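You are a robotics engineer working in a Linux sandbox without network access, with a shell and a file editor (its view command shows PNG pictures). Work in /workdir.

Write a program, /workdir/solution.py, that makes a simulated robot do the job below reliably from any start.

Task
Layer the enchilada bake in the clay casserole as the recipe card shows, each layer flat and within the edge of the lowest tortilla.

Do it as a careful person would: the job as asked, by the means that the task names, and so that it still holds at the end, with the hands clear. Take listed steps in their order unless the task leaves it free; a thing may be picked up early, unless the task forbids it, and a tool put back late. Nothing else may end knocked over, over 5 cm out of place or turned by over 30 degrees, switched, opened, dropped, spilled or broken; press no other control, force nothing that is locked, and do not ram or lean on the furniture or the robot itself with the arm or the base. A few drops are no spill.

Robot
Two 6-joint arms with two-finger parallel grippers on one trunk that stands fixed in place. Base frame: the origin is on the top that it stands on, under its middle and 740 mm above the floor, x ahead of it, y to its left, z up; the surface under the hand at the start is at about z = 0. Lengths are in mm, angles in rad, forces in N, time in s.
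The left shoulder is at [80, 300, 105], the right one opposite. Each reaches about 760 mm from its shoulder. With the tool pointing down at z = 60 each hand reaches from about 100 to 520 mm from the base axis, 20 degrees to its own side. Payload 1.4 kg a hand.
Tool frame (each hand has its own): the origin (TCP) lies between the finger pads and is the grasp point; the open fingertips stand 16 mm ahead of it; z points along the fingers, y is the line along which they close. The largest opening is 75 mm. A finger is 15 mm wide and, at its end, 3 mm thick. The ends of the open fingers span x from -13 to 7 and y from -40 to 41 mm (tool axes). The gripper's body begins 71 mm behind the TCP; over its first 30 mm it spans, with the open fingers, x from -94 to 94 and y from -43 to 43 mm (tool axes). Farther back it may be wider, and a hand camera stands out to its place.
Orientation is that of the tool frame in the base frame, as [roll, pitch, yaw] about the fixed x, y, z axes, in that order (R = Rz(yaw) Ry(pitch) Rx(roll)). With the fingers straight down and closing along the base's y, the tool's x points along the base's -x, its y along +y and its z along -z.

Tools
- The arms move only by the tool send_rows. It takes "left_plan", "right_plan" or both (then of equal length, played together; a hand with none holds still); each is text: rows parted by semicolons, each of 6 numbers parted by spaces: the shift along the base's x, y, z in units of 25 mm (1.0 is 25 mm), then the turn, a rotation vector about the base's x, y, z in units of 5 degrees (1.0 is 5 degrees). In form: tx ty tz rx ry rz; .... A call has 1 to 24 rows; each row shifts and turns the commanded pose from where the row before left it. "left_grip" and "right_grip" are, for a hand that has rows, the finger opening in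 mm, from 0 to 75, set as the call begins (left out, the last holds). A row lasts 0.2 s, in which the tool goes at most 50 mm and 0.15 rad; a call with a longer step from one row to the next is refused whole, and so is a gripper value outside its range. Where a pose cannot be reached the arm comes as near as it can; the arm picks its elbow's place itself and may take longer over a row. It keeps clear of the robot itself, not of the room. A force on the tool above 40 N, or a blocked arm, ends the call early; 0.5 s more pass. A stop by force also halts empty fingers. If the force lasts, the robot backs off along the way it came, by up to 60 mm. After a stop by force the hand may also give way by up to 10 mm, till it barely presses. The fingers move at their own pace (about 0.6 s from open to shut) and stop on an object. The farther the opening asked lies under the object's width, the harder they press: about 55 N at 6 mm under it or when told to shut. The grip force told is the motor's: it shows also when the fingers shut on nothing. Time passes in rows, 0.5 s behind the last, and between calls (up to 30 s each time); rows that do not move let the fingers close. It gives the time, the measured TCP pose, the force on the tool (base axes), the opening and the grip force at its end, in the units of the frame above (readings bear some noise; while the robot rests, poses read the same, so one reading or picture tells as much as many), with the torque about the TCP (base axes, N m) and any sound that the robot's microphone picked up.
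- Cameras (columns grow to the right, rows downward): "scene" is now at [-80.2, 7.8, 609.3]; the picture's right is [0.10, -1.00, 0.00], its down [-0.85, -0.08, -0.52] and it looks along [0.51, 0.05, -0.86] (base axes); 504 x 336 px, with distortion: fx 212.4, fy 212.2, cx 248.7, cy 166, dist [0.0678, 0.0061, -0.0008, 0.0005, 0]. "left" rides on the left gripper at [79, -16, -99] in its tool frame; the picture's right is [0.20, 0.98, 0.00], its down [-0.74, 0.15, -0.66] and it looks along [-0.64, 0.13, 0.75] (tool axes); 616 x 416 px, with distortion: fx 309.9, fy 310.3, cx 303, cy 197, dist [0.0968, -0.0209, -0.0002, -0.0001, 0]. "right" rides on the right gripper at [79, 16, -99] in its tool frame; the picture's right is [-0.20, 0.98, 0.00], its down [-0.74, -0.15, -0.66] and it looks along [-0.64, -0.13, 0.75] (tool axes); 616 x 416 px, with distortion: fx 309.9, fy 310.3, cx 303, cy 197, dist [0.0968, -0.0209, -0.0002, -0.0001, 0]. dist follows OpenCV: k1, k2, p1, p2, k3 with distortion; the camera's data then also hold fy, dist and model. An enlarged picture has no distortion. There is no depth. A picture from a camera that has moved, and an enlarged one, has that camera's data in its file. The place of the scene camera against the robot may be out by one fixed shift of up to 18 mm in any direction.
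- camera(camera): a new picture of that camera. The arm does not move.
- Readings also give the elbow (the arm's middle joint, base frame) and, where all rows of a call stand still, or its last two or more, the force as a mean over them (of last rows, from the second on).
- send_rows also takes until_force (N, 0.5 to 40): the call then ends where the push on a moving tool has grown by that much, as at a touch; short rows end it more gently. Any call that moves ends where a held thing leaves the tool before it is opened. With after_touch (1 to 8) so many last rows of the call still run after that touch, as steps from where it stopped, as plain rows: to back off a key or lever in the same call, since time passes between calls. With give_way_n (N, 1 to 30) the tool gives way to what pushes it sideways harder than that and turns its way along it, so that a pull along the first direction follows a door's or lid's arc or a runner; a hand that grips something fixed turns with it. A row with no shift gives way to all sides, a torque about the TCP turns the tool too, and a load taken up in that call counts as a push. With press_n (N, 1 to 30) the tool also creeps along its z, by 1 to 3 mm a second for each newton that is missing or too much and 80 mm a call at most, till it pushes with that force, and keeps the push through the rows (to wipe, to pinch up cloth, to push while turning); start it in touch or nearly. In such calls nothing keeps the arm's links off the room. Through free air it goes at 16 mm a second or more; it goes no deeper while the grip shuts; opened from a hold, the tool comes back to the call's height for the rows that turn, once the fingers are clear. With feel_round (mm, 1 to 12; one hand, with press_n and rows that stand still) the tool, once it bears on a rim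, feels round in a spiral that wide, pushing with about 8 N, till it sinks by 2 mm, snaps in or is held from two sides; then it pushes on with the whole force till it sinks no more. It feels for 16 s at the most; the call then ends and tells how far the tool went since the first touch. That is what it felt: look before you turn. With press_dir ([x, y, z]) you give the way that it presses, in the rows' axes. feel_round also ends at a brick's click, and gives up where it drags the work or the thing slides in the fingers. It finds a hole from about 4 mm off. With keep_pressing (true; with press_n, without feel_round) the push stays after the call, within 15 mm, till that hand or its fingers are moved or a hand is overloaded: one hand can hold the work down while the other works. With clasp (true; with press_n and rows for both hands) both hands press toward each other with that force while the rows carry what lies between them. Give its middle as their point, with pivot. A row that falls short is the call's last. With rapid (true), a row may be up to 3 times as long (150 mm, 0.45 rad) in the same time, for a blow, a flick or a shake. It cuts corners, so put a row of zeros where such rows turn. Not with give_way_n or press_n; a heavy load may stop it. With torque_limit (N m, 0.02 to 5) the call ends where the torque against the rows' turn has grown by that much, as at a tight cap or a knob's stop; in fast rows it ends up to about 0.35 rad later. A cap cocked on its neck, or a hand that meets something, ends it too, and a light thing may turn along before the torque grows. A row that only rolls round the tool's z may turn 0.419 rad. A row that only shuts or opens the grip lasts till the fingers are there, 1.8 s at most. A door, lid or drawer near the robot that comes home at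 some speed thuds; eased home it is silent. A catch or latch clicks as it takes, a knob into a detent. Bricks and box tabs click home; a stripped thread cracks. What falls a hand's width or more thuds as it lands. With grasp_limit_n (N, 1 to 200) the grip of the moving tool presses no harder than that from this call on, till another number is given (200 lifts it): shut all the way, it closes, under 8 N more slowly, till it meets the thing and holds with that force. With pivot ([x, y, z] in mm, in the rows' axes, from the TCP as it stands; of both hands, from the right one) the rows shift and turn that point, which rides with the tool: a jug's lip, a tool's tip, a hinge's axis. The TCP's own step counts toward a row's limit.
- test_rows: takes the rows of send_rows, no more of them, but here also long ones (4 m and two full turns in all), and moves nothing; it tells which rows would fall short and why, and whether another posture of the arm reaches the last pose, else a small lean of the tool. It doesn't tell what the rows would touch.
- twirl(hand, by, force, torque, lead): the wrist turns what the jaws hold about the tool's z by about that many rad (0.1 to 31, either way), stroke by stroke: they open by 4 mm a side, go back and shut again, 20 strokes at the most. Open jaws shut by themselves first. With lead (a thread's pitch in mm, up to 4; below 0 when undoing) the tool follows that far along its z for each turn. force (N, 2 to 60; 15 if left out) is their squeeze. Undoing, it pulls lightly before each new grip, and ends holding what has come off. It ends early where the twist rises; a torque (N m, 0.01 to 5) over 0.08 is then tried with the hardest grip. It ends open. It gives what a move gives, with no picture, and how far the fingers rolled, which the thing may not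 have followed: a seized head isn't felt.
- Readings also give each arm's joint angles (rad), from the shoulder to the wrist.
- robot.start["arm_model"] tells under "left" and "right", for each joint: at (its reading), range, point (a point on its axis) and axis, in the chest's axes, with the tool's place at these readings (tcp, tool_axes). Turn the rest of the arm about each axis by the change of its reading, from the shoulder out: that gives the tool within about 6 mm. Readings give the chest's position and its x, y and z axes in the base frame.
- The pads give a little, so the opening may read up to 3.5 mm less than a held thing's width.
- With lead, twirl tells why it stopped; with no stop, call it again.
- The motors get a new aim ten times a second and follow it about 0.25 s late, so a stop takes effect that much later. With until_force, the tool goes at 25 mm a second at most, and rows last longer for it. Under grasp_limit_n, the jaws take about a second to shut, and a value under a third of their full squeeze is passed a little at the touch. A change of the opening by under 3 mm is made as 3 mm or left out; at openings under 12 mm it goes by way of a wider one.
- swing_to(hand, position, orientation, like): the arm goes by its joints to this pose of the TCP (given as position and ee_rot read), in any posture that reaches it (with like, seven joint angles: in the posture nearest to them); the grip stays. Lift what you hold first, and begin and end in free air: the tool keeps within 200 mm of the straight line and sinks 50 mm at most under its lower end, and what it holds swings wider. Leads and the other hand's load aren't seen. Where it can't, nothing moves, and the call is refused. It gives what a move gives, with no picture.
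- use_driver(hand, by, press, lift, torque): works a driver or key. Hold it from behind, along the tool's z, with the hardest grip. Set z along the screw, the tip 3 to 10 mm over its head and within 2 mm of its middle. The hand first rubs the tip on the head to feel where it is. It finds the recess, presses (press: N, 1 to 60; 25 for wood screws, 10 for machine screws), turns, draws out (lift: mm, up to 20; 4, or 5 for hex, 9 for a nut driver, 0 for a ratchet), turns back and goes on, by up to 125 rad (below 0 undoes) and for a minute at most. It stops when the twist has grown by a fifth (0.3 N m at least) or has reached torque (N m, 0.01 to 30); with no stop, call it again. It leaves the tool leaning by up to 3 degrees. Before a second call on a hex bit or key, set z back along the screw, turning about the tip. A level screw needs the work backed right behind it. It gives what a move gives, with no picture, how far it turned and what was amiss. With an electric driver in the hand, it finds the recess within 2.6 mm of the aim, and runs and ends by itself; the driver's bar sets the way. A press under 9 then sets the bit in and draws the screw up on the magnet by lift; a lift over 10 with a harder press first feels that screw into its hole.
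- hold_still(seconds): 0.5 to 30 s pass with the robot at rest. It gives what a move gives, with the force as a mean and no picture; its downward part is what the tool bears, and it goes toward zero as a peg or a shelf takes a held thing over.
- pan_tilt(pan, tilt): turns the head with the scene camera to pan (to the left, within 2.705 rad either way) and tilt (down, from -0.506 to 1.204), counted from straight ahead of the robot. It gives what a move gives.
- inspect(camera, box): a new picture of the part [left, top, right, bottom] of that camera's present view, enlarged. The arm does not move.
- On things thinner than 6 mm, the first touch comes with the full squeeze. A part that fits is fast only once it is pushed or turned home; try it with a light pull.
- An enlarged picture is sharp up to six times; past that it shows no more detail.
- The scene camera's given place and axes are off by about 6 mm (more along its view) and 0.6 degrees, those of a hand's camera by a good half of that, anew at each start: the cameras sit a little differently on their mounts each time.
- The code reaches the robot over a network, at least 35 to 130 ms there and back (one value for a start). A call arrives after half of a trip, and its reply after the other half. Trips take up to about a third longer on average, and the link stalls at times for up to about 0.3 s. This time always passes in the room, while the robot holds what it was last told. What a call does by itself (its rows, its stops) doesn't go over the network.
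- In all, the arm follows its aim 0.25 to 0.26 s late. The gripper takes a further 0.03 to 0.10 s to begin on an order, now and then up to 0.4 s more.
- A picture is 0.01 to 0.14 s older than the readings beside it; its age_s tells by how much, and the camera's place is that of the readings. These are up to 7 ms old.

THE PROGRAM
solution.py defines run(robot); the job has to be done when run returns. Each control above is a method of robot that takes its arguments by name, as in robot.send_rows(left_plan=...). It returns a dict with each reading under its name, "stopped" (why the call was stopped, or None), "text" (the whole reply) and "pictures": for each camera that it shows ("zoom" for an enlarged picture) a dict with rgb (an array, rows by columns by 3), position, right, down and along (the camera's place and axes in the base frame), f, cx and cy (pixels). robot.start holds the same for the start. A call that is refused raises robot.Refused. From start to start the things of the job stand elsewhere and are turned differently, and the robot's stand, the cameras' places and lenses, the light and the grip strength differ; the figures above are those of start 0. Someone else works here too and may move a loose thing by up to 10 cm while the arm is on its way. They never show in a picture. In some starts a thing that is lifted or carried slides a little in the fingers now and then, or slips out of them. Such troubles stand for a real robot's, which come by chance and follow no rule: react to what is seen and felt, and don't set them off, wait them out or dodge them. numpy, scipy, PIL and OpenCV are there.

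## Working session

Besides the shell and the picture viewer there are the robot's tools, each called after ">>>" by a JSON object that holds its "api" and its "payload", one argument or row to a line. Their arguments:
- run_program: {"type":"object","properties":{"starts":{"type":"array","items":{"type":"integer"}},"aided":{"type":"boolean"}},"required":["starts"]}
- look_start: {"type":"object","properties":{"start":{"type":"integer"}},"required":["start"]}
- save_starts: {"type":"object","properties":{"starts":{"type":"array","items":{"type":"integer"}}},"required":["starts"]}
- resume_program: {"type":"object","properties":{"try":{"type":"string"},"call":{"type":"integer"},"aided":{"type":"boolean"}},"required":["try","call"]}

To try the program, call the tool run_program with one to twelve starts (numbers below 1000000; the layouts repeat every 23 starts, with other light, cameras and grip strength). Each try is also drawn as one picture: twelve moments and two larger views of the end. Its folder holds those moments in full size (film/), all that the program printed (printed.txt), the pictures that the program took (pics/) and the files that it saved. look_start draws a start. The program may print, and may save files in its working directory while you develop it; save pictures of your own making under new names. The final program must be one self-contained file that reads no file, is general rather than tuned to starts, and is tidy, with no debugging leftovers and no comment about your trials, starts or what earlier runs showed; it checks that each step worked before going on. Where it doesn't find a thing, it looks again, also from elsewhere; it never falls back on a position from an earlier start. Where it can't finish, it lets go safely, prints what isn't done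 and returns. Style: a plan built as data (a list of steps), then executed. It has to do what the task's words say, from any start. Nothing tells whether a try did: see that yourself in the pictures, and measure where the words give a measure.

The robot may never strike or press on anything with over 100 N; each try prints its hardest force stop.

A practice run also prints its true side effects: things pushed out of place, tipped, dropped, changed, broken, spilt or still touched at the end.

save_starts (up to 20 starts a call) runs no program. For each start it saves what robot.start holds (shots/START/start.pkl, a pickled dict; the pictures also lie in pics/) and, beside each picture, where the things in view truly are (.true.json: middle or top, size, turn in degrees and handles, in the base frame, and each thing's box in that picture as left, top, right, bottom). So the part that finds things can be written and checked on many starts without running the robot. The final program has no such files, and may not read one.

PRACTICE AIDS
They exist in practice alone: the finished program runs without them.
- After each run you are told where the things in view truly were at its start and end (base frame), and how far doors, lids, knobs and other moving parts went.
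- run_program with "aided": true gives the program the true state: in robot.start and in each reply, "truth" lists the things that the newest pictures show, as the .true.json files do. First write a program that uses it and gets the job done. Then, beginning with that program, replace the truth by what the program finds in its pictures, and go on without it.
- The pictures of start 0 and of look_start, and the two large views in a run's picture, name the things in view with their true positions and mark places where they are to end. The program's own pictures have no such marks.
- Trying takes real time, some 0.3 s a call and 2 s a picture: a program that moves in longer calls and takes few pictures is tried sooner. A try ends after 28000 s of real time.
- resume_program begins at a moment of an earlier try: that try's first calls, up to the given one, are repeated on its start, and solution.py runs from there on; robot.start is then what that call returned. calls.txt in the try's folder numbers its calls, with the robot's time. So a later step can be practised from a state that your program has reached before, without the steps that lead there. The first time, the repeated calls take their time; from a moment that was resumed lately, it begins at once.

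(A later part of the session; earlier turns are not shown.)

```bash
cd /workdir; cat src/p6_skills.py src/p7_job.py
```

```text
# ------------------------------------------------------------------------------------ handling

FINGER_LEAN = np.radians(19)
SHEET_OPENING, UNDER_SHEET, SLIDE_UNDER, SHEET_FORCE = 26.0, 10.5, 6.0, 200.0
PAD_WIDTH, PINCH_MARGIN, PINCH_FORCE = 12.0, 9.0, 4.5
FINGERS_OVER_FLOOR, ABOVE_TOPPING, ABOVE_STACK = 2.0, 45.0, 55.0
LET_GO_ABOVE = 13.0  # the sauced sheets squirt away from under the lightest push, so nothing is pressed down


@dataclass
class Hold:
    """How the hand stands to a thing; each field may also be a row of choices.

    offset leads from the thing's middle to the fingertips: along the heading, to its left, and up.
    """
    offset: np.ndarray
    heading: np.ndarray
    pitch: np.ndarray
    roll: np.ndarray
    opening: np.ndarray

    def __getitem__(self, index):
        return Hold(*(part[index] for part in vars(self).values()))

    def turned(self, heading, pitch):
        same = np.ones_like(heading)
        return Hold(np.outer(same, self.offset), heading, pitch, same * self.roll, same * self.opening)

    def pose(self, centre, ahead=0.0, up=0.0, out=0.0):
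        """The tool's pose, shifted ahead and up, and drawn back along the fingers by out."""
        offset = self.offset + vector(ahead - out * np.cos(self.pitch), 0, up + out * np.sin(self.pitch))
        lean = FINGER_LEAN * abs(np.sin(self.roll))
        return shift(centre) @ spin(Z, self.heading) @ tip_pose(offset, 0, self.pitch, self.roll, lean)

    def above(self, centre, height):
        return self.pose(centre, -0.7 * height * np.cos(self.pitch), height)


def finger_ends(poses, opening):
    """Points on the last 30 mm of both fingers."""
    finger = np.r_[FINGER_OUTLINE[1:6], subdivide(FINGER_OUTLINE[1:6], 4), [[-18, 5, 1]]]
    return np.concatenate([carry(poses @ shift(vector(0, sign * opening / 2, 0)), on_finger(finger, sign, 0))
                           for sign in (-1, 1)], -2)


def beside(points, top, radius):
    """How far the points keep from a low round thing, for each row of them."""
    return np.maximum(norm(points[..., :2] - top[:2]) - radius, 3 * (points[..., Z] - top[Z])).min(-1)


def awkward(arm, holds, place):
    """From 0 where the fingers point away from the shoulder to 1 where they point back at it."""
    return np.sin((holds.heading - bearing(place - arm.base)) / 2)**2


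def crowding(clear):
    return 5 * np.exp(-np.maximum(clear, 0) / 9)


def cheapest(holds, cost, usable, what):
    if not usable.any():
        raise NoRoom(f"there is no room to {what}")
    best = np.where(usable, cost, np.inf).argmin()
    return holds[best], cost[best]


def edge_holds(model, sheet):
    """Ways to take a sheet by its edge, with one finger over it and one under it."""
    heading, aside, pitch, roll = grid(np.radians(np.arange(0, 360, 5)), np.arange(-15, 16, 3.0),
                                       np.radians(np.arange(49, 70, 4)), [-np.pi / 2, np.pi / 2])
    spokes = sheet.outline(model.state) - model.centre(sheet)
    radius = np.interp(heading + np.pi - aside / sheet.kind.radius, bearing(spokes), norm(spokes), period=2 * np.pi)
    opening = np.maximum(SHEET_OPENING, (UNDER_SHEET + 2) / np.cos(pitch))
    lower = vector((UNDER_SHEET - 0.5) / np.tan(pitch) - 2 - np.sqrt(radius**2 - aside**2), aside, -UNDER_SHEET)
    return Hold(lower + opening[:, None] / 2 * vector(np.sin(pitch), 0, np.cos(pitch)), heading, pitch, roll, opening)


def room_in_rack(model, sheet, slats, holds):
    """How far the fingers keep from the slats and from the other sheets as they go in and shut."""
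    centre, pitch, (heading, gap) = model.centre(sheet), SLAT_PITCH[sheet.kind], slats
    points = np.concatenate([finger_ends(holds.pose(centre, ahead), opening) for ahead, opening
                             in ((-SLIDE_UNDER, holds.opening), (0, holds.opening), (0, SHEET_THICKNESS))], -2)
    off_gap = abs(((points - centre) @ level(heading + np.pi / 2) - gap + pitch / 2) % pitch - pitch / 2)
    gaps = [np.maximum((pitch - SLAT_WIDTH) / 2 - off_gap, 3 * (points[..., Z] - SLAT_HEIGHT)).min(-1)]
    return np.min(gaps + [beside(points, model.centre(other) + UP, other.kind.radius)
                          for other in model.known(*SHEETS) if other is not sheet], 0)


def choose_edge(arm, room, sheet, slats, stack):
    """The best way to take a sheet off its rack, among those in which it can also be laid on the stack."""
    centre = arm.model.centre(sheet)
    holds = edge_holds(arm.model, sheet)
    holds = holds[joint_room(arm.model.joints(holds.pose(centre))) > 0]
    spare = room_in_rack(arm.model, sheet, slats, holds)
    holds, spare = holds[spare > 1.5], spare[spare > 1.5]
    way = np.array([holds.pose(centre), holds.pose(centre, -SLIDE_UNDER, 20, 28)])
    clear = room.pose_clearance(arm, way, SHEET_OPENING, low=True).min(0)
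    cost = (abs(holds.offset[:, Y]) / 15 + abs(np.degrees(holds.pitch) - 57) / 7
            + awkward(arm, holds, centre) + crowding(clear) - 0.6 * np.minimum(spare, 6))
    for roll in np.unique(holds.roll):
        typical = Hold(vector(20 - sheet.kind.radius, 0, 9), 0, 0, roll, SHEET_OPENING)
        try:
            cost[holds.roll == roll] += choose_trailing(arm, room, sheet.kind, typical, stack, 10)[1]
        except NoRoom:
            clear[holds.roll == roll] = 0
    return cheapest(holds, cost, clear > 7, f"take the {sheet.kind.name}")[0]


def peeling(arm, room, kind, hold, centre):
    """Poses that lift a sheet off its rack, tipping the hand over no more than the wrist needs."""
    poses = []
    for part in np.linspace(0.1, 1, 8):
        pitches = hold.pitch + np.radians(np.arange(0, 70, 2))
        holds = hold.turned(np.full_like(pitches, hold.heading), pitches)
        options = holds.pose(centre, 40 * part, 2 * kind.radius * part)
        usable = room.pose_clearance(arm, options, SHEET_THICKNESS, low=True) > 9
        if not usable.any():
            break
        hold = holds[usable.argmax()]
        poses.append(options[usable.argmax()])
    return poses


def hanging(kind):
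    """Points round the room that a thing takes up under the fingertips."""
    if kind in TOPPINGS:
        return ring(-6 * UP, kind.radius + 4, 8)
    return np.r_[ring((20 - kind.radius) * UP, kind.radius, 8), ring((15 - 2 * kind.radius) * UP, 30, 6)]


def trailing(kind, hold, stack):
    """Poses that bring a hanging sheet over the stack, set its far edge down and draw it out flat."""
    free = kind.radius - hold.offset[..., X]
    way = [(free - 25, free + 16 + max(DISH.height - 7 - stack[Z], 0)), (free - 10, free - 11),
           (0.58 * free - 10, 0.62 * free - 9), (10, 11), (0, 0)]
    return np.array([hold.pose(stack, ahead, up) for ahead, up in way])


def choose_trailing(arm, room, kind, hold, stack, least=2):
    turn, pitch = grid(np.radians(np.arange(-120, 121, 8)), np.radians(np.arange(46, 75, 4)))
    holds = hold.turned(bearing(stack - arm.base) + turn, pitch)
    way = np.r_[trailing(kind, holds, stack), [holds.pose(stack, out=22), holds.pose(stack, up=50, out=30)]]
    clear = room.pose_clearance(arm, way, 12, low=True).min(0)
    cost = abs(turn) / 2 + abs(np.degrees(pitch) - 58) / 7 + crowding(clear)
    return cheapest(holds, cost, clear > least, f"lay the {kind.name}")


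def pinches(kind, turns):
    """For each turn of the heading from a topping's own x: the best place for the pads, its width, and how unsure."""
    cells = np.arange(-26, 26.1, 0.5)
    pad, best = int(PAD_WIDTH), []
    for turn in turns:
        points = vector(cells[:, None], cells[None, :], 0) @ spin(Z, turn)[:3, :3].T
        shape = kind.covers(points[..., X], points[..., Y])
        faces, touches, slants = [], [], []
        for sign in (-1, 1):
            profile = sliding_window_view(np.where(shape, sign * cells, -30).max(1), 2 * pad + 1)
            faces.append(profile.max(1))
            touching = profile > faces[-1][:, None] - 0.8
            touches.append((touching * cells[52 - pad:53 + pad]).sum(1) / touching.sum(1))
            slants.append(abs(np.gradient(gaussian_filter(faces[-1], 2), 0.5)))
        ahead, width = cells[pad:-pad], faces[0] + faces[1]
        off_middle = abs(ahead - cells @ shape.sum(1) / shape.sum())
        unsure = abs(touches[0] - touches[1]) / 8 + off_middle / 12 + np.minimum(slants[0] + slants[1], 3)
        unsure = uniform_filter1d(np.where(width > 12, unsure, 9), 13)
        i = unsure.argmin()
        near = slice(max(i - 8, 0), i + 9)
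        left, right = faces[1][near].max(), faces[0][near].max()
        best.append((ahead[i], (left - right) / 2, left + right, unsure[i]))
    return np.transpose(best)


def leans(lie, heading):
    """A topping's tilt up along a heading, and across it."""
    return lie.tilt * np.cos(heading - lie.uphill), lie.tilt * abs(np.sin(heading - lie.uphill))


def choose_pinch(arm, room, topping):
    """The best way to take a topping between the fingertips."""
    model, kind, lie = arm.model, topping.kind, topping.lie
    centre, headings = model.centre(topping), np.radians(np.arange(0, 360, 5))
    which, pitch = grid(range(len(headings)), np.radians(np.r_[42:50:1.5, 52:91:4]))
    ahead, aside, width, unsure = pinches(kind, headings - topping.yaw)[:, which]
    rise, sway = leans(lie, headings[which])
    ahead += TOPPING_THICKNESS / 2 * np.sin(rise)
    depth = np.minimum(TOPPING_THICKNESS - ahead * np.tan(rise), centre[Z]) - FINGERS_OVER_FLOOR
    offset = vector(ahead - 2.5 + 9 * np.cos(pitch), aside, 5.6 * np.cos(pitch) - depth)
    holds = Hold(offset, headings[which], pitch, 0 * pitch, width + 2 * PINCH_MARGIN)
    points = finger_ends(holds.pose(centre), holds.opening)
    over_slate = (points - centre) @ level(lie.uphill) > lie.edge - 3
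    shallower = np.maximum(over_slate * (SLATE_HEIGHT + FINGERS_OVER_FLOOR - points[..., Z]), 0).max(-1)
    holds.offset[:, Z] += shallower
    way = np.array([holds.pose(centre), holds.above(centre, ABOVE_TOPPING)])
    clear = room.pose_clearance(arm, way, 60, low=True).min(0)
    others = [(model.centre(other), other.kind.radius) for other in model.known(*TOPPINGS) if other is not topping]
    spare = np.min([beside(points, *other) for other in others + room.racks], 0)
    cost = (unsure + abs(np.degrees(pitch + rise) - 72) / 15 + (np.degrees(sway) / 7)**2 + shallower / 1.5
            + awkward(arm, holds, centre) / 2 + crowding(clear) - np.minimum(spare, 8) / 4)
    return cheapest(holds, cost, clear > 3, f"take the {kind.name}")[0]


def as_if_level(hold, topping, tip_from_middle):
    """How a topping is held, told as if it lay level, and a little lower for what stays unsure of its tilt."""
    rise, sway = leans(topping.lie, hold.heading)
    offset = tip_from_middle @ (spin(Z, hold.heading) @ spin(Y, -rise))[:3, :3]
    offset[Y] = hold.offset[Y]
    offset[Z] += topping.kind.radius * (sway + topping.lie.tilt / 4)
    return replace(hold, offset=offset, pitch=hold.pitch + rise)


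def choose_setting(arm, room, kind, hold, spot):
    """The best way to set a topping down with its face at the spot, tilted as little as can be."""
    heading, tilt = grid(np.radians(np.arange(0, 360, 6)), np.radians(np.arange(-24, 25, 3)))
    holds = hold.turned(heading, hold.pitch + tilt)
    holds.offset[:, Z] += LET_GO_ABOVE + 0.8 * kind.radius * abs(np.sin(tilt))
    way = np.array([holds.pose(spot), holds.above(spot, ABOVE_STACK / 2), holds.above(spot, ABOVE_STACK)])
    clear = room.pose_clearance(arm, way, hold.opening, low=True).min(0)
    cost = abs(np.degrees(tilt)) / 6 + awkward(arm, holds, spot) + crowding(clear)
    return cheapest(holds, cost, clear > 5, f"set the {kind.name} down")


# ------------------------------------------------------------------------------------- the job

RECIPE = [(TORTILLA, 1), (CHEESE, 1), (MUSHROOM, 3), (TORTILLA, 1), (CHEESE, 1), (ONION, 3),
          (TORTILLA, 1), (CHEESE, 1), (JALAPENO, 3)]
SPOT_RING = 33.0
SEARCH_FIRST = np.array([460.0, -300.0, 0.0])
TRIES = 6

# Stances for looking round, in degrees: the turn toward the other arm, the pitch and the roll.
ROLLS = [(0, 72, roll) for roll in (0, 55, 110, -55, -110)]
GLANCES = [[(45, 78, 0), (35, 52, 0), (10, 52, 0), (-25, 62, 0)],
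           [(55, 66, 40), (25, 62, -40), (-5, 46, 40), (-20, 70, -40)]]


@dataclass
class Held:
    arm: Arm
    kind: Kind
    hold: Hold


class Cook:
    """Keeps track of the table and the stack, and carries out the steps."""

    def __init__(self, robot):
        self.arms = [Arm(robot, name) for name in SIDES]
        self.room = Room(self.arms)
        self.busy = self.held = None
        self.off_centre, self.height = np.zeros(3), DISH_FLOOR
        self.spots, self.filled = None, []
        self.slat_headings, self.failures = {}, []

    # Getting about

    def go(self, arm, goal, opening=None, load=None, pace=34):
        """Brings an arm to these joint angles, after the other one has made way."""
        if arm is not self.busy:
            self.busy = None
            for other in self.arms:
                if other is not arm:
                    self.rest(other)
            self.busy = arm
        arm.swing(route(arm, self.room, goal, max(arm.opening, opening or 0), load), pace, grip=opening)

    def rest(self, arm):
        arm.swing(route(arm, self.room, resting(arm, self.room), arm.opening), 34)

    def view(self, arm, points, distance, unlike=()):
        """A shot of some points, unlike some earlier shots, with the fingers shut so that they hide little."""
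        self.go(arm, viewpoint(arm, self.room, points, distance, 0, [shot.joints for shot in unlike]), 0)
        return arm.look()

    def glance(self, arm, stances, opening):
        shots = []
        for turn, pitch, roll in stances:
            joints = stance(arm, -arm.side * np.radians(turn), 225, 195, pitch)
            joints[5] = np.radians(roll)
            arm.swing([joints], 36, grip=opening)
            shots.append(arm.look())
        return shots

    # Finding things

    def places(self, *kinds):
        """Where either arm has seen things of these kinds, each thing once."""
        places = []
        for arm in self.arms:
            places += [place for place in map(arm.model.centre, arm.model.known(*kinds))
                       if all(norm(place - other) > 1.2 * kinds[0].radius for other in places)]
        return places

    def forget(self, kind, place):
        for arm in self.arms:
            if landmark := arm.model.nearest(kind, place, 1.3 * kind.radius):
                arm.model.drop(landmark)

    def miss(self, kind, place):
        """Notes that a thing has gone from a place, and is likely to be near it."""
        self.forget(kind, place)
        self.room.looks[norm((TABLE - place)[..., :2]) < 125] = -1

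    def survey(self):
        """Calibrates both arms, and finds the casserole, the sheets, the card and the walls."""
        views, room = [], self.room
        for first, stances in zip((True, False), GLANCES):
            for arm in self.arms:
                model, shots = arm.model, []
                if first:
                    shots = self.glance(arm, ROLLS, 75)
                    model.fit_fingers(shots, arm.opening)
                    shots = [Shot(shot.rgb, shot.joints, model.free_view(arm.opening)) for shot in shots]
                shots += self.glance(arm, stances, 0)
                for shot in 2 * shots:
                    model.move_on(shot.joints)
                    spot_rounds(model, shot, rough=True)
                views += [(model, shot) for shot in shots]
            room.dish, room.card = next(iter(self.places(DISH)), None), None
            room.card, clearness = find_card(views, room)
            if room.dish is not None and clearness > 0.25:
                break
        else:
            raise Trouble("the casserole or the recipe card is not to be seen")
        right = [view for view in views if view[0].side < 0]
        room.right_wall = -350 - find_wall(right, room, vector(150, -350, 0), vector(650, -350, 0), vector(0, -1, 0))[0]
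        room.back_wall = 500 + find_wall(right, room, vector(500, room.right_wall + 20, 0),
                                         vector(500, room.right_wall + 400, 0), vector(1, 0, 0))[0]
        room.racks = [(place, kind.radius + 24) for kind in SHEETS for place in self.places(kind)]

    def search(self, kind):
        """Looks over the least seen parts of the table till a thing of this kind is known."""
        room = self.room
        reach = np.array([norm(TABLE - arm.base) + 30 * arm.side for arm in self.arms])
        likely = room.open_table(TABLE, TABLE + 200 * UP) & (room.distance(TABLE) > 15) & (reach.min(0) > 200)
        likely = likely * np.interp(reach.min(0), [620, 700], [1, 0]) * np.interp(TABLE[..., X], [100, 350], [0.1, 1])
        for _ in range(24):
            if self.places(kind):
                return
            hint = np.mean([*self.places(*TOPPINGS), SEARCH_FIRST], 0)
            need = likely * 0.04**room.looks * np.exp(-norm(TABLE - hint) / 200)
            cell = np.unravel_index((need * gaussian_filter(need, 3)).argmax(), need.shape)
            arm, near = self.arms[reach[:, cell[0], cell[1]].argmin()], norm(TABLE - TABLE[cell]) < 110
            points = TABLE[near & (need > 0.15 * need[cell])]
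            room.looks += 0.5 * (norm(TABLE - TABLE[cell]) < 50)
            with suppress(NoRoom):
                shot = self.view(arm, np.r_[points, ring(TABLE[cell], 25, 8)], 240, arm.shots[-3:])
                spot_rounds(arm.model, shot)
                spot_toppings(arm.model, shot, room, TABLE[cell], 240)
        raise Trouble(f"no {kind.name} is to be seen")

    def choose(self, kind):
        """The thing of this kind that is easiest to fetch, and the arm for it."""
        def cost(arm, place):
            reach, to_dish = norm((place - arm.base)[:2]), norm((self.room.dish - arm.base)[:2])
            failed = sum(other is arm and norm(there - place) < 30 for other, there in self.failures)
            return (abs(reach - 340) + 3 * max(reach - 540, 0) + 6 * max(to_dish - 520, 0)
                    + 400 * failed + 25 * (arm is not self.busy))

        self.search(kind)
        choice = min(((arm, place) for arm in self.arms for place in self.places(kind)), key=lambda pair: cost(*pair))
        self.failures.append(choice)
        return choice

    def find_dish(self, arm):
        """Has the arm look at the casserole till it knows where that stands."""
        earlier = []
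        for distance in (270, 270, 330, 330):
            shot = self.view(arm, ring(self.room.dish, DISH.radius, 20), distance, earlier)
            earlier.append(shot)
            if self.sight_dish(arm, shot):
                return shot
        raise Trouble("the casserole is not where it was")

    def sight_dish(self, arm, shot):
        """Whether the shot shows the casserole; notes where."""
        spot_rounds(arm.model, shot)
        dishes = sorted(arm.model.known(DISH), key=lambda dish: dish.support)
        for dish in dishes[:-1]:
            arm.model.drop(dish)
        if dishes:
            place = arm.model.centre(dishes[-1])
            if norm(place - self.room.dish) > 30:
                self.forget(DISH, self.room.dish)
            self.room.dish = place
        return bool(dishes) and dishes[-1].support > 0.45

    def stack(self, arm):
        """The middle of the stack's top, as this arm sees it."""
        dishes = arm.model.known(DISH)
        return at_height((arm.model.centre(dishes[0]) if dishes else self.room.dish) + self.off_centre, self.height)

    # Sheets

    def take_sheet(self, kind):
        arm, place = self.choose(kind)
        model, shots = arm.model, []
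        if not any(dish.support > 0.45 for dish in model.known(DISH)):
            self.find_dish(arm)
        for _ in range(2):
            shots.append(self.view(arm, ring(place, kind.radius + 35, 20), 250, shots))
            spot_rounds(model, shots[-1])
        sheet = model.nearest(kind, place, 45)
        if sheet is None:
            self.miss(kind, place)
            raise Trouble(f"the {kind.name} is not where it was")
        row = self.places(kind)
        about = bearing(row[1] - row[0]) + np.pi / 2 if kind is CHEESE and len(row) > 1 else self.slat_headings.get(kind)
        slats = find_slats(model, shots, sheet, about)
        hold = choose_edge(arm, self.room, sheet, slats, self.stack(arm))

        self.go(arm, model.joints(hold.pose(model.centre(sheet), -SLIDE_UNDER, 20, 28)), hold.opening)
        arm.glide(hold.pose(model.centre(sheet), -SLIDE_UNDER, out=26), pace=10)
        if sheet in follow_rounds(model, arm.look()):
            raise Trouble(f"the {kind.name} has been moved")
        centre = model.centre(sheet)
        arm.creep(hold.pose(centre, -SLIDE_UNDER, out=16), tries=2)
        arm.glide(hold.pose(centre, -SLIDE_UNDER), hold.pose(centre), pace=5)
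        arm.settle(hold.pose(centre), 2, 1)
        arm.grip(0, grasp_limit_n=SHEET_FORCE)
        model.loosen(sheet, 4)
        follow_rounds(model, arm.look())
        offset = (arm.tip - model.centre(sheet)) @ spin(Z, hold.heading)[:3, :3]
        self.forget(kind, centre)
        if arm.opening < SHEET_THICKNESS / 3:
            self.miss(kind, centre)
            raise Trouble(f"the fingers missed the {kind.name}")
        self.held = Held(arm, kind, replace(hold, offset=at_height(offset, 9)))
        self.slat_headings[kind] = slats[0]
        arm.glide(*peeling(arm, self.room, kind, hold, centre), pace=12)

    def lay_sheet(self, kind):
        arm = self.held.arm
        hold = choose_trailing(arm, self.room, kind, self.held.hold, self.stack(arm))[0]
        self.go(arm, arm.model.joints(trailing(kind, hold, self.stack(arm))[0]), load=hanging(kind), pace=20)
        self.check_hold(SHEET_THICKNESS)
        aimed = self.stack(arm)
        self.sight_dish(arm, arm.look())
        if norm(self.stack(arm) - aimed) > 25:
            raise Trouble("the casserole has been moved")
        arm.glide(*trailing(kind, hold, self.stack(arm))[1:4], pace=8)
        follow_rounds(arm.model, arm.look())
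        stack = self.stack(arm)
        arm.creep(hold.pose(stack), tries=2)
        self.check_hold(SHEET_THICKNESS)
        arm.grip(12)
        self.held = None
        arm.glide(hold.pose(stack, out=22), hold.pose(stack, up=50, out=30), pace=10)

    def check_hold(self, width):
        if self.held.arm.opening < width / 3:
            raise Slipped(f"the {self.held.kind.name} has slipped from the fingers")

    def add_sheet(self, kind):
        if not self.held:
            self.take_sheet(kind)
        self.lay_sheet(kind)

    def check_sheet(self, kind):
        arm = self.busy
        shot = self.find_dish(arm)
        if self.height == DISH_FLOOR:
            model = arm.model
            sheet = model.add(replace(kind, tint=(0, 1, 0)), self.stack(arm) + SHEET_THICKNESS * UP)
            model.fit_rounds(shot, [sheet], (16, 8, 4, 3))
            if sheet.support > 0.5:
                self.off_centre = at_height(model.centre(sheet) - self.stack(arm), 0)
            model.drop(sheet)
        self.height += SHEET_THICKNESS

    # Toppings

    def take_topping(self, kind):
        arm, place = self.choose(kind)
        model, room = arm.model, self.room
        if not any(dish.support > 0.45 for dish in model.known(DISH)):
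            self.find_dish(arm)
        shot = self.view(arm, ring(place, 45, 12), 190)
        follow_rounds(model, shot)
        spot_toppings(model, shot, room, place, 140, 1.0)
        topping = model.nearest(kind, place, 40)
        if topping is None:
            self.miss(kind, place)
            raise Trouble(f"the {kind.name} is not where it was")
        if room.distance(place) < 150:
            room.card = find_card([(model, shot) for shot in arm.shots], room)[0]
        hold, place = choose_pinch(arm, room, topping), model.centre(topping)
        self.go(arm, model.joints(hold.above(place, ABOVE_TOPPING)), min(hold.opening, 75))
        if not follow_topping(model, arm.look(), topping):
            self.miss(kind, place)
            raise Trouble(f"the {kind.name} has been moved")
        centre = model.centre(topping)
        arm.creep(hold.above(centre, 16), 10, within=2.5, tries=2)
        arm.creep(hold.pose(centre), 4, within=1.8, tries=4, lower=2)
        arm.grip(0, grasp_limit_n=PINCH_FORCE)
        self.forget(kind, centre)
        if arm.opening < 14:
            self.miss(kind, centre)
            raise Trouble(f"the fingers missed the {kind.name}")
        self.held = Held(arm, kind, as_if_level(replace(hold, opening=arm.opening + 12), topping, arm.tip - centre))
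        arm.glide(hold.above(centre, ABOVE_TOPPING), pace=12)

    def set_topping(self, kind):
        arm, room = self.held.arm, self.room
        if self.spots is None:
            self.spots = SPOT_RING * level(bearing(arm.base - room.dish) + np.arange(3) * 2 * np.pi / 3)
        options = []
        for index in set(range(len(self.spots))) - set(self.filled):
            lift = self.spots[index] + TOPPING_THICKNESS * UP
            with suppress(Trouble):
                options.append((*choose_setting(arm, room, kind, self.held.hold, self.stack(arm) + lift), index, lift))
        if not options:
            raise Trouble(f"there is no room to set the {kind.name} down")
        hold, _, index, lift = min(options, key=lambda option: option[1])
        aimed = self.stack(arm) + lift
        self.go(arm, arm.model.joints(hold.above(aimed, ABOVE_STACK)), load=hanging(kind), pace=26)
        self.check_hold(hold.opening - 12)
        self.sight_dish(arm, arm.look())
        spot = self.stack(arm) + lift
        if norm(spot - aimed) > 25:
            raise Trouble("the casserole has been moved")
        arm.glide(hold.pose(spot), pace=9)
        arm.settle(hold.pose(spot), 4, 1)
        self.check_hold(hold.opening - 12)
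        arm.grip(hold.opening)
        self.held = None
        self.filled.append(index)
        arm.glide(hold.above(spot, ABOVE_STACK), pace=12)
        arm.look()

    def add_topping(self, kind):
        if not self.held:
            self.take_topping(kind)
        self.set_topping(kind)

    def check_toppings(self, kind):
        self.find_dish(self.busy)
        self.height += TOPPING_THICKNESS
        self.filled = []

    # Troubles and the end

    def back_off(self):
        """Lifts the working hand clear after a step has gone wrong."""
        arm = self.busy
        if arm is None:
            return
        if not self.held and arm.opening < 10:
            arm.grip(14)
        for height in (50, 25, 10):
            poses = np.array([shift(vector(0, 0, height) - back * height * level(bearing(arm.tip - arm.base))) @ arm.pose
                              for back in (0, 0.4, 0.8)])
            usable = joint_room(arm.model.joints(poses)) > 0.01
            if usable.any() and arm.tip[Z] < 80:
                arm.glide(poses[usable.argmax()], pace=10)
                return

    def attempt(self, step):
        """Whether the step worked, after some tries if need be."""
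        for _ in range(TRIES):
            try:
                step.action(self, *step.arguments)
                self.failures = []
                return True
            except Trouble as trouble:
                print(f"{step.words}: {trouble}")
                if isinstance(trouble, Slipped) and self.held:
                    self.miss(self.held.kind, self.busy.tip)
                    self.held = None
                with suppress(Trouble):
                    self.back_off()
        return False

    def clear_hands(self):
        for arm in self.arms:
            self.rest(arm)


@dataclass
class Step:
    words: str
    action: object
    arguments: tuple = ()


def make_plan():
    plan = [Step("look over the table", Cook.survey)]
    for layer, (kind, count) in enumerate(RECIPE, 1):
        add, check = (Cook.add_sheet, Cook.check_sheet) if kind in SHEETS else (Cook.add_topping, Cook.check_toppings)
        plan += [Step(f"layer {layer}, {kind.name} {piece} of {count}", add, (kind,)) for piece in range(1, count + 1)]
        plan.append(Step(f"check layer {layer}", check, (kind,)))
    return plan + [Step("take the hands away", Cook.clear_hands)]


def run(robot):
    cook, plan = Cook(robot), make_plan()
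    for done, step in enumerate(plan):
        if not cook.attempt(step):
            print("Not done:", "; ".join(step.words for step in plan[done:]))
            return
    print("The bake is layered.")
```

```bash
cd /workdir; cat src/p3_arm.py src/p5_room.py; cat dev/log.py dev/tail.py
```

```text
# -------------------------------------------------------------------------------------- motion

class Stopped(Trouble):
    """A move ended early."""


class NoRoom(Trouble):
    """A move can't be planned."""


class Slipped(Trouble):
    """What the fingers held is gone."""


def eased(count):
    """Shares of a move, row by row, that begin and end gently."""
    t = np.arange(1, count + 1) / count
    return t - 0.6 * np.sin(2 * np.pi * t) / (2 * np.pi)


def pose_step(a, b):
    """The shift and the turn from one pose to the next, in the base's axes."""
    turn = Rotation.from_matrix(b[:3, :3] @ a[:3, :3].T).as_rotvec()
    return place_of(b) - place_of(a), turn


def between(a, b, shares):
    move, turn = pose_step(a, b)
    return np.array([make_pose(place_of(a) + share * move, Rotation.from_rotvec(share * turn).as_matrix() @ a[:3, :3])
                     for share in shares])


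class Arm:
    """Moves one arm to true poses, making up for its errors and its joints' friction."""

    FRICTION = np.array([0.005, 0.012, 0.011, 0.008, 0.008, 0.007])
    LEVER = np.array([350, 400, 350, 240, 170, 45])

    def __init__(self, robot, name):
        self.robot, self.name, self.side = robot, name, SIDES[name]
        self.base = arm_base(self.side)
        self.read(robot.start)
        self.aim, self.shots = self.joints, []
        self.lags = np.array([-self.FRICTION, self.FRICTION])
        self.model = Calibration(self.side, self.joints, robot.start["pictures"][name])

    def read(self, reply):
        axes = Rotation.from_euler("xyz", reply[f"{self.name}_ee_rot"]).as_matrix()
        self.joints = solve_joints(self.side, make_pose(reply[f"{self.name}_position"], axes))
        if np.isnan(self.joints).any():
            self.joints = np.delete(reply[f"{self.name}_joint angles"], 2)
        self.opening = float(reply[f"{self.name}_gripper_width"])
        self.force = np.array(reply[f"{self.name}_wrist_force"])

    @property
    def pose(self):
        return self.model.tool(self.joints)

    @property
    def tip(self):
        return tip_of(self.pose)

    def send(self, aims, grip=None, **options):
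        aims = np.clip(aims, JOINT_RANGE[:, 0] + 0.004, JOINT_RANGE[:, 1] - 0.004)
        poses = tool_pose(self.side, np.r_[[self.aim], aims])
        rows = []
        for a, b in zip(poses, poses[1:]):
            move, turn = pose_step(a, b)
            parts = int(max(norm(move) / 48, norm(turn) / 0.145)) + 1
            rows += [" ".join(f"{v:.4f}" for v in np.r_[move / 25, np.degrees(turn) / 5] / parts)] * parts
        if grip is not None:
            options[f"{self.name}_grip"] = float(grip)
        for first in range(0, len(rows), 24):
            reply = self.robot.send_rows(**{f"{self.name}_plan": ";".join(rows[first:first + 24])}, **options)
            self.read(reply)
            if reply["stopped"]:
                self.aim = self.joints
                raise (Slipped if "left the tool" in reply["stopped"] else Stopped)(reply["stopped"])
            if "out of reach" in reply["text"]:
                self.aim = self.joints
                raise Stopped(f"the {self.name} arm fell short")
        self.aim = aims[-1]

    def friction(self):
        """The joints' mean lag behind their aims, and what friction adds to it either way."""
        return self.lags.mean(0), np.maximum((self.lags[1] - self.lags[0]) / 2, self.FRICTION / 2)

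    def follow(self, path, **options):
        """Goes through these joint angles, a row each, aiming past them by the friction."""
        if np.isnan(path).any():
            raise Trouble(f"the {self.name} arm does not reach there")
        mean, friction = self.friction()
        load = np.clip((self.aim - self.joints - mean) / friction, -1, 1)
        aims = []
        for q, step in zip(path, np.diff(np.r_[[self.joints], path], axis=0)):
            load = np.clip(load + step / 0.0015, -1, 1)
            aims.append(q + mean + load * friction)
        self.send(np.array(aims), **options)

    def glide(self, *poses, pace=15.0, pause=0, **options):
        """Goes in straight lines through the poses, at about pace mm a row, and pauses for some rows."""
        corners = [self.pose, *poses]
        lengths = [max(norm(move), 200 * norm(turn), 1e-6) for move, turn in map(pose_step, corners, corners[1:])]
        ends = np.cumsum(lengths)
        way = []
        for gone in eased(int(ends[-1] // pace) + 1) * ends[-1]:
            leg = min(np.searchsorted(ends, gone), len(poses) - 1)
            way.extend(between(corners[leg], corners[leg + 1], [1 - (ends[leg] - gone) / lengths[leg]]))
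        self.follow(self.model.joints(np.array(way + pause * way[-1:])), **options)

    def joint_path(self, start, end, pace):
        change = end - start
        fine = tool_pose(self.side, np.linspace(start, end, 20))
        length = norm(np.diff(place_of(fine), axis=0)).sum()
        turn = sum(norm(pose_step(a, b)[1]) for a, b in zip(fine, fine[1:]))
        count = int(max(length / pace, max(turn, abs(change).max()) * 280 / pace)) + 1
        return start + eased(count)[:, None] * change

    def swing(self, stations, pace=28.0, **options):
        """Goes by its joints through the stations, in free air, and learns how far they lag."""
        stations = [self.joints, *stations]
        self.follow(np.concatenate([self.joint_path(a, b, pace) for a, b in zip(stations, stations[1:])]), **options)
        moved = np.outer([-1, 1], stations[-1] - stations[-2]) > 0.08
        self.lags += 0.25 * moved * np.clip(self.aim - self.joints - self.lags, -0.012, 0.012)

    def settle(self, pose, within=1.5, tries=3, lower=0.0):
        """Nudges the joints that friction has left short of the pose; the tips may stay that much lower."""
        goal = self.model.joints(pose)
        mean, friction = self.friction()
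        for _ in range(tries):
            off = self.tip - tip_of(pose)
            if norm(off - np.clip(off[Z], -lower, 0) * UP) < within:
                return
            short = goal - self.joints
            way = np.sign(short)
            push = np.clip((self.aim - self.joints - mean) * way, 0.9 * friction, 2.2 * friction)
            nudge = (abs(short) * self.LEVER > 0.45 * within) * (goal + mean + way * push - self.aim)
            self.send(self.aim + np.outer([0.5, 1, 1, 1], nudge))

    def creep(self, pose, pace=6.0, **leeway):
        self.glide(pose, pace=pace, pause=1)
        self.settle(pose, **leeway)

    def grip(self, opening, **options):
        self.send([self.aim] * 2, grip=opening, **options)

    def look(self):
        self.send([self.aim])
        picture = self.robot.camera(camera=self.name)["pictures"][self.name]
        self.model.move_on(self.joints)
        self.shots = self.shots[-29:] + [Shot(picture["rgb"], self.joints, self.model.free_view(self.opening))]
        return self.shots[-1]


# ------------------------------------------------------------------------------------ planning

def outside(*beyond):
    """The distance from a box, given how far a point lies beyond each of its sides; below 0 inside."""
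    return np.sqrt((np.maximum(beyond, 0)**2).sum(0)) + np.minimum(np.max(beyond, 0), 0)


@dataclass
class Room:
    """What the arms have to keep clear of: the casserole, the card, the walls, the low things and each other."""
    arms: list
    dish: np.ndarray = None
    card: np.ndarray = None
    back_wall: float = np.inf
    right_wall: float = -np.inf
    racks: list = field(default_factory=list)
    looks: np.ndarray = field(default_factory=lambda: np.zeros(TABLE.shape[:2]))

    def on_card(self, points):
        """Points in the card's frame: x into its face, z up along it."""
        face = self.card @ spin(Y, CARD_LEAN)
        return (points - place_of(face)) @ face[:3, :3]

    def distance(self, points):
        """How far each point is from the nearest tall thing, below 0 inside it."""
        gaps = [self.back_wall - points[..., X], points[..., Y] - self.right_wall]
        if self.dish is not None:
            out = norm(points[..., :2] - self.dish[:2])
            inner = np.interp(points[..., Z], [DISH_FLOOR, DISH.height], [DISH_FLOOR_RADIUS, DISH.radius - RIM_WIDTH])
            gaps.append(outside(np.maximum(inner - out, out - DISH.radius), points[..., Z] - DISH.height))
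        if self.card is not None:
            local = self.on_card(points)
            before, past = -local[..., X], abs(local[..., Y]) - CARD_WIDTH / 2
            over = points[..., Z] - CARD_HEIGHT * np.cos(CARD_LEAN)
            gaps += [outside(abs(before + 8) - 8, past, over), outside(before, past + CARD_OVERHANG, over)]
        return np.min(gaps, 0)

    def headroom(self, points):
        """How far each point is from the slate, the racks and the toppings."""
        mounds = self.racks + [(arm.model.centre(m), m.kind.radius) for arm in self.arms
                               for m in arm.model.known(*TOPPINGS)]
        gap = points[..., Z] - SLATE_HEIGHT
        near = points[..., Z] < 60
        low = points[near]
        gap[near] = np.min([gap[near], *(np.maximum(norm(low[:, :2] - top[:2]) - radius, low[:, Z] - top[Z])
                                         for top, radius in mounds)], 0)
        return gap

    def hides(self, points, eye):
        """Which of the points can't be seen from there for the card or the casserole."""
        hidden = np.zeros(np.broadcast_shapes(points.shape, eye.shape)[:-1], bool)
        if self.card is not None:
            near, far = self.on_card(eye), self.on_card(points)
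            crossing = far + (near - far) * far[..., :1] / (far[..., :1] - near[..., :1] + 1e-9)
            hidden |= (far[..., X] > -3) & (abs(crossing[..., Y]) < CARD_WIDTH / 2 + 6) & (crossing[..., Z] < CARD_HEIGHT)
        if self.dish is not None:
            crossing = points + (eye - points) * (DISH.height - points[..., 2:]) / (eye[..., 2:] - points[..., 2:])
            hidden |= (norm(crossing[..., :2] - self.dish[:2]) < DISH.radius) & (points[..., Z] < DISH.height)
        return hidden

    def open_table(self, points, eye):
        """Which of the points lie on a part of the table that can be seen from there."""
        off_racks = np.all([norm(points[..., :2] - top[:2]) > radius for top, radius in self.racks], 0)
        return (self.distance(points) > 0) & ~self.hides(points, eye) & off_racks

    def clearance(self, arm, q, opening, low=False, load=None):
        """How much room the arm has at each set of joint readings, in mm; below 0 where it can't go.

        With low, the fingers may be down among the low things, and the hand close over them. load
        holds points of what hangs from the fingertips.
        """
        result = np.full(q.shape[:-1], -np.inf)
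        within = joint_room(q) > 0
        q = q[within]
        links = arm.model.links(q)
        fingers, body = (carry(links[-1], points) for points in hand_shape(arm.side, opening))
        if load is not None:
            body = np.concatenate([body, tip_of(links[-1])[:, None] + load], 1)
        hand, balls = np.concatenate([fingers, body], 1), housings(links)
        gaps = [self.distance(hand).min(1), (self.distance(balls) - HOUSING_RADII).min(1),
                (self.headroom(body) + SLATE_HEIGHT if low else self.headroom(hand)).min(1),
                self_clearance(arm.side, q, opening),
                250 * joint_room(q), 70 * (q[:, 2] - ELBOW_LEAST)]
        for other in self.arms:
            if other is not arm:
                spine = place_of(np.array(arm_links(other.side, other.joints)))
                gaps += [from_segment(np.concatenate([body, balls], 1), a, b).min(1) - girth
                         for a, b, girth in zip(spine, spine[1:], (90, 110, 120, 160))]
        result[within] = np.min(gaps, 0)
        return result

    def pose_clearance(self, arm, poses, opening, low=False, load=None):
        return self.clearance(arm, arm.model.joints(poses), opening, low, load)


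def raised(poses, height):
    return shift(UP * height) @ poses


def stance(arm, heading, reach, height, pitch):
    """Joint angles that hold the fingertips straight out from the shoulder."""
    return arm.model.joints(tip_pose(at_height(arm.base + np.asarray(reach)[..., None] * level(heading), height),
                                     heading, np.radians(pitch)))


def route(arm, room, goal, opening, load=None):
    """Stations on a short and clear way to these joint angles."""
    if joint_room(goal) < 0:
        raise NoRoom(f"the {arm.name} arm does not reach there")
    ends = np.array([arm.joints, goal])
    wanted = min(18, room.clearance(arm, ends, opening, load=load).min() - 2)
    if room.clearance(arm, np.linspace(*ends, 24), opening, load=load).min() >= wanted:
        return [goal]
    heading, posture, roll = grid(-arm.side * np.linspace(*ends[:, 0], 3), range(3), [*ends[:, 5], 0])
    hubs = stance(arm, heading, *np.array([[260, 205, 68], [340, 185, 72], [210, 150, 82]])[posture].T)
    hubs[:, 5] = roll
    above = [arm.model.joints(raised(arm.model.tool(ends), height)) for height in (30, 75)]
    stations = np.concatenate([*above, hubs])
    stations = np.r_[ends, stations[room.clearance(arm, stations, opening, load=load) >= wanted]]
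    a, b = np.triu_indices(len(stations), 1)
    clear = room.clearance(arm, np.linspace(stations[a], stations[b], 14), opening, load=load).min(0)
    costs = np.zeros((len(stations),) * 2)
    costs[a, b] = np.where(clear >= min(wanted, 6),
                           0.5 + norm(stations[a] - stations[b]) + 0.2 * np.maximum(wanted - clear, 0), 0)
    onward = dijkstra(costs, directed=False, indices=1, return_predecessors=True)[1]
    if onward[0] < 0:
        raise NoRoom(f"the {arm.name} arm has no clear way")
    way = [onward[0]]
    while way[-1] != 1:
        way.append(onward[way[-1]])
    return list(stations[way])


def viewpoint(arm, room, points, distance, opening, unlike=()):
    """Joint angles from which the hand camera has a steep, open view of the points, unlike some earlier ones."""
    centre = points.mean(0)
    width, height = arm.model.lens.size
    turn, pitch, roll, column, far = grid(np.radians([-70, -35, 0, 35, 70]), np.radians(np.arange(45, 110, 9)),
                                          np.radians(np.arange(-108, 109, 24)), [0.2, 0.35, 0.5, 0.65, 0.8], [1, 1.3, 1.6])
    tools = tip_pose(np.zeros(3), bearing(centre - arm.base) + turn, pitch, roll)
    cameras = tools @ arm.model.mounted()
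    spots = np.c_[column * width, (0.2 + 0.4 * abs(column - 0.5)) * height]
    rays = np.einsum("nij,nj->ni", cameras[:, :3, :3], arm.model.lens.rays(spots))
    eyes = centre - (far * distance)[:, None] * rays
    poses = shift(eyes - place_of(cameras)) @ tools
    joints = arm.model.joints(poses)
    usable = room.clearance(arm, joints, opening) > 22
    if not usable.any():
        raise NoRoom(f"the {arm.name} camera can't get a view")
    shown = lookup(arm.model.free_view(opening), arm.model.project(poses[usable] @ arm.model.mounted(), points))
    shown &= ~room.hides(points, eyes[usable, None])
    joints = joints[usable]
    score = 2 * shown.mean(-1) - 2 * rays[usable, Z] - 0.8 * far[usable] - 0.12 * norm(joints - arm.joints)
    for earlier in unlike:
        score += 0.6 * np.minimum(norm(joints - earlier), 1.0)
    return joints[score.argmax()]


def resting(arm, room):
    """Joint angles at which the arm is drawn in and turned out of the other one's way."""
    options = stance(arm, arm.side * np.radians(np.arange(45, -20, -5)), 215, 160, 76)
    return options[np.minimum(room.clearance(arm, options, arm.opening), 22).argmax()]


import pickle, builtins, time
np.set_printoptions(precision=1, suppress=True, linewidth=170)
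_dbg = open('dbg.txt', 'w')
def dbg(*a): builtins.print(*a, file=_dbg, flush=True)
LIMIT = 1000
class Spy:
    def __init__(s, robot):
        s.robot, s.start, s.Refused, s.calls, s.time = robot, robot.start, robot.Refused, [], 0
        s.truth = robot.start.get('truth'); s.tag = ''
    def __getattr__(s, name):
        def call(**kw):
            if s.time > LIMIT: raise TimeoutError('dev limit')
            r = getattr(s.robot, name)(**kw)
            s.calls.append((name, kw, s.tag, {k: ({c: {a: b for a, b in p.items() if a != 'rgb'} for c, p in v.items()} if k == 'pictures' else v) for k, v in r.items()}))
            s.time = r.get('time', s.time)
            if r.get('pictures') and r.get('truth'): s.truth = r['truth']
            w = [l for l in r['text'].split('\n') if 'short' in l or 'reach' in l or 'leant' in l or 'sound' in l or 'heard' in l]
            if r['stopped'] or w: dbg('   !!', len(s.calls), r['stopped'], w)
            return r
        return call
    def zoom(s, p, size=260):
        c = s.start['pictures']['scene']; v = np.array(p) - c['position']; d = v @ c['along']
        x, y = v @ c['right'] / d, v @ c['down'] / d; k = 1 + c['dist'][0] * (x * x + y * y)
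        u, w = c['cx'] + c['f'] * x * k, c['cy'] + c['f'] * y * k; hw = c['f'] * size / d / 2
        H, W = c['rgb'].shape[:2]
        b = [int(max(0, u - hw)), int(max(0, w - hw * 2 / 3)), int(min(W - 1, u + hw)), int(min(H - 1, w + hw * 2 / 3))]
        if b[2] > b[0] + 10 and b[3] > b[1] + 10: s.inspect(camera='scene', box=b)
    def true(s, name, near):
        L = [t for t in s.truth or [] if name in t['name']]
        return min(L, key=lambda t: norm(np.array(t['centre']) - near)) if L else None
    def save(s):
        st = {k: ({c: {a: b for a, b in p.items() if a != 'rgb'} for c, p in v.items()} if k == 'pictures' else v) for k, v in s.start.items()}
        pickle.dump((st, s.calls), open('log.pkl', 'wb'))
import inspect as _inspect, traceback
_run = run
def print(*a): builtins.print(*a); dbg('  >>', *a)
def _r(v, n=0): return str(np.round(np.asarray(v, float), n).astype(int if n == 0 else float).tolist()).replace(' ', '')
def _truth(robot, kind, near):
    L = [t for t in robot.truth or [] if kind.name[:4] in t['name'] or (kind is DISH and 'cass' in t['name'])]
    return min(L, key=lambda t: norm((np.array(t['centre']) - near) * [1, 1, 3]), default=None)
def _err(robot, m, l):
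    t = _truth(robot, l.kind, m.centre(l))
    return l.kind.name[:2] + (_r((m.centre(l) - t['centre'] - 5 * UP)[:3 if l.kind in TOPPINGS else 2]) if t else '?')
def _hook(owner, name, after):
    old = getattr(owner, name) if owner else globals()[name]
    def new(*a, **k):
        r = old(*a, **k); after(r, *a, **k); return r
    setattr(owner, name, new) if owner else globals().__setitem__(name, new)
def _hooks(robot):
    S = robot.S = dict(cook=None, all=list(robot.truth or []))
    _hook(Cook, '__init__', lambda r, c, rb: S.update(cook=c))
    def looked(shot, arm, *a, **k):
        c, m = S['cook'], arm.model
        fn = [f.function for f in _inspect.stack(0) if hasattr(Cook, f.function)]
        S['all'] += [t for t in robot.truth or [] if not any(o['name'] == t['name'] and norm(np.array(o['centre']) - t['centre']) < 8 for o in S['all'])]
        robot.snaps.append(dict(i=len(robot.calls) - 1, fn=fn, h=arm.name, q=shot.joints, w=arm.opening, state=m.state.copy(), cov=m.covariance.astype(np.float32),
                                marks=[(l.kind.name, l.index, l.yaw, l.support, l.lie and vars(l.lie)) for l in m.landmarks], height=c.height, off=c.off_centre, step=robot.tag,
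                                held=c.held and c.held.kind.name, room=(c.room.dish, c.room.card, c.room.back_wall, c.room.right_wall, list(c.room.racks))))
    _hook(Arm, 'look', looked)
    old = Cook.attempt
    def attempt(c, step):
        robot.tag = step.words; dbg('==', step.words, 't', round(robot.time), 'cpu', round(time.process_time())); return old(c, step)
    Cook.attempt = attempt
    def surveyed(r, c):
        keep, robot.truth = robot.truth, S['all']
        dbg('  ', *[a.name[0] + ': ' + ' '.join(_err(robot, a.model, l) for l in a.model.landmarks) for a in c.arms], 'card', _r(place_of(c.room.card)[:2]), 'walls', c.room.right_wall, c.room.back_wall)
        robot.truth = keep
    _hook(Cook, 'survey', surveyed)
    _hook(None, 'find_card', lambda r, *a: dbg('   card', round(r[1], 2)))
    _hook(None, 'find_wall', lambda r, *a: dbg('   wall', round(r[1], 2)))
    _hook(None, 'find_slats', lambda r, m, sh, l, ab: dbg('   slats', _r(np.degrees(r[0])), 'gap', r[1], 'racks', [t['yaw'] for t in S['all'] if 'rack' in t['name']][:2], _err(robot, m, l)))
    def hold(h): return 'hd %s p %s r %s off %s w %s' % (*(_r(np.degrees(v)) for v in (h.heading, h.pitch, h.roll)), _r(h.offset, 1), _r(h.opening))
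    _hook(None, 'choose_edge', lambda h, arm, room, l, sl, st: dbg('   edge', arm.name, _r(arm.model.centre(l)), hold(h), 'spare', _r(room_in_rack(arm.model, l, sl, h), 1)))
    _hook(None, 'choose_pinch', lambda h, arm, room, l: dbg('   pinch', arm.name, _r(arm.model.centre(l)), _err(robot, arm.model, l), 'tilt', _r(np.degrees(leans(l.lie, h.heading))), 'turn', _r(np.degrees(h.heading - l.yaw) % 180), hold(h),
          'clear', _r(room.pose_clearance(arm, h.pose(arm.model.centre(l))[None], 60, True))))
    def gripped(r, arm, w, **k):
        dbg('   grip', _r(w), '->', arm.opening, 'tip', _r(arm.tip, 1), 'hd', _r(np.degrees(bearing(arm.pose[:3, 2]))), 'p', _r(np.degrees(np.arcsin(-arm.pose[2, 2]))), 'F', _r(arm.force), robot.calls[-1][3].get(arm.name + '_gripper_force'))
    _hook(Arm, 'grip', gripped)
    def note(what):
        def after(r, *a, **k):
            h = r[0] if isinstance(r, tuple) else r
            robot.notes.append((what, len(robot.calls), robot.tag, a[0].name, dict(vars(h)), [x for x in a if isinstance(x, np.ndarray)], len(a)))
        return after
    for name in ('choose_trailing', 'choose_setting', 'choose_edge', 'choose_pinch'): _hook(None, name, note(name))
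    _hook(Cook, 'take_sheet', lambda r, c, k: dbg('   held', _r(c.held.hold.offset, 1), 'tip', _r(c.held.arm.tip), c.held.arm.opening))
    _hook(Cook, 'take_topping', lambda r, c, k: dbg('   held', _r(c.held.hold.offset, 1), c.held.arm.opening))
    def result(r, c, kind):
        d = _truth(robot, DISH, c.room.dish)
        if not d: return
        d = np.array(d['centre'], float)
        L = [t for t in robot.truth if kind.name[:4] in t['name'] and norm((t['centre'] - d)[:2]) < 110]
        dbg('   RESULT', 'dish', _r((c.busy.model.centre(c.busy.model.known(DISH)[0]) - d)[:2]), 'off', _r(c.off_centre[:2], 1), 'h', c.height,
            *[_r(t['centre'] - at_height(d, 0)) + (' top %s open %s' % (t.get('top_z'), t.get('lies_open')) if kind in SHEETS else ' tilt %s' % t.get('tilt')) for t in L])
    _hook(Cook, 'check_sheet', result); _hook(Cook, 'check_toppings', result)
def run(robot):
    robot = Spy(robot); robot.snaps = []; robot.notes = []; _hooks(robot)
    try: _run(robot)
    except Exception: dbg(traceback.format_exc())
    dbg('end', robot.time, 'calls', len(robot.calls), 'pics', len(robot.snaps), 'cpu', round(time.process_time())); robot.save(); pickle.dump(robot.snaps, open('snaps.pkl', 'wb')); pickle.dump(robot.notes, open('notes.pkl', 'wb'))
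```

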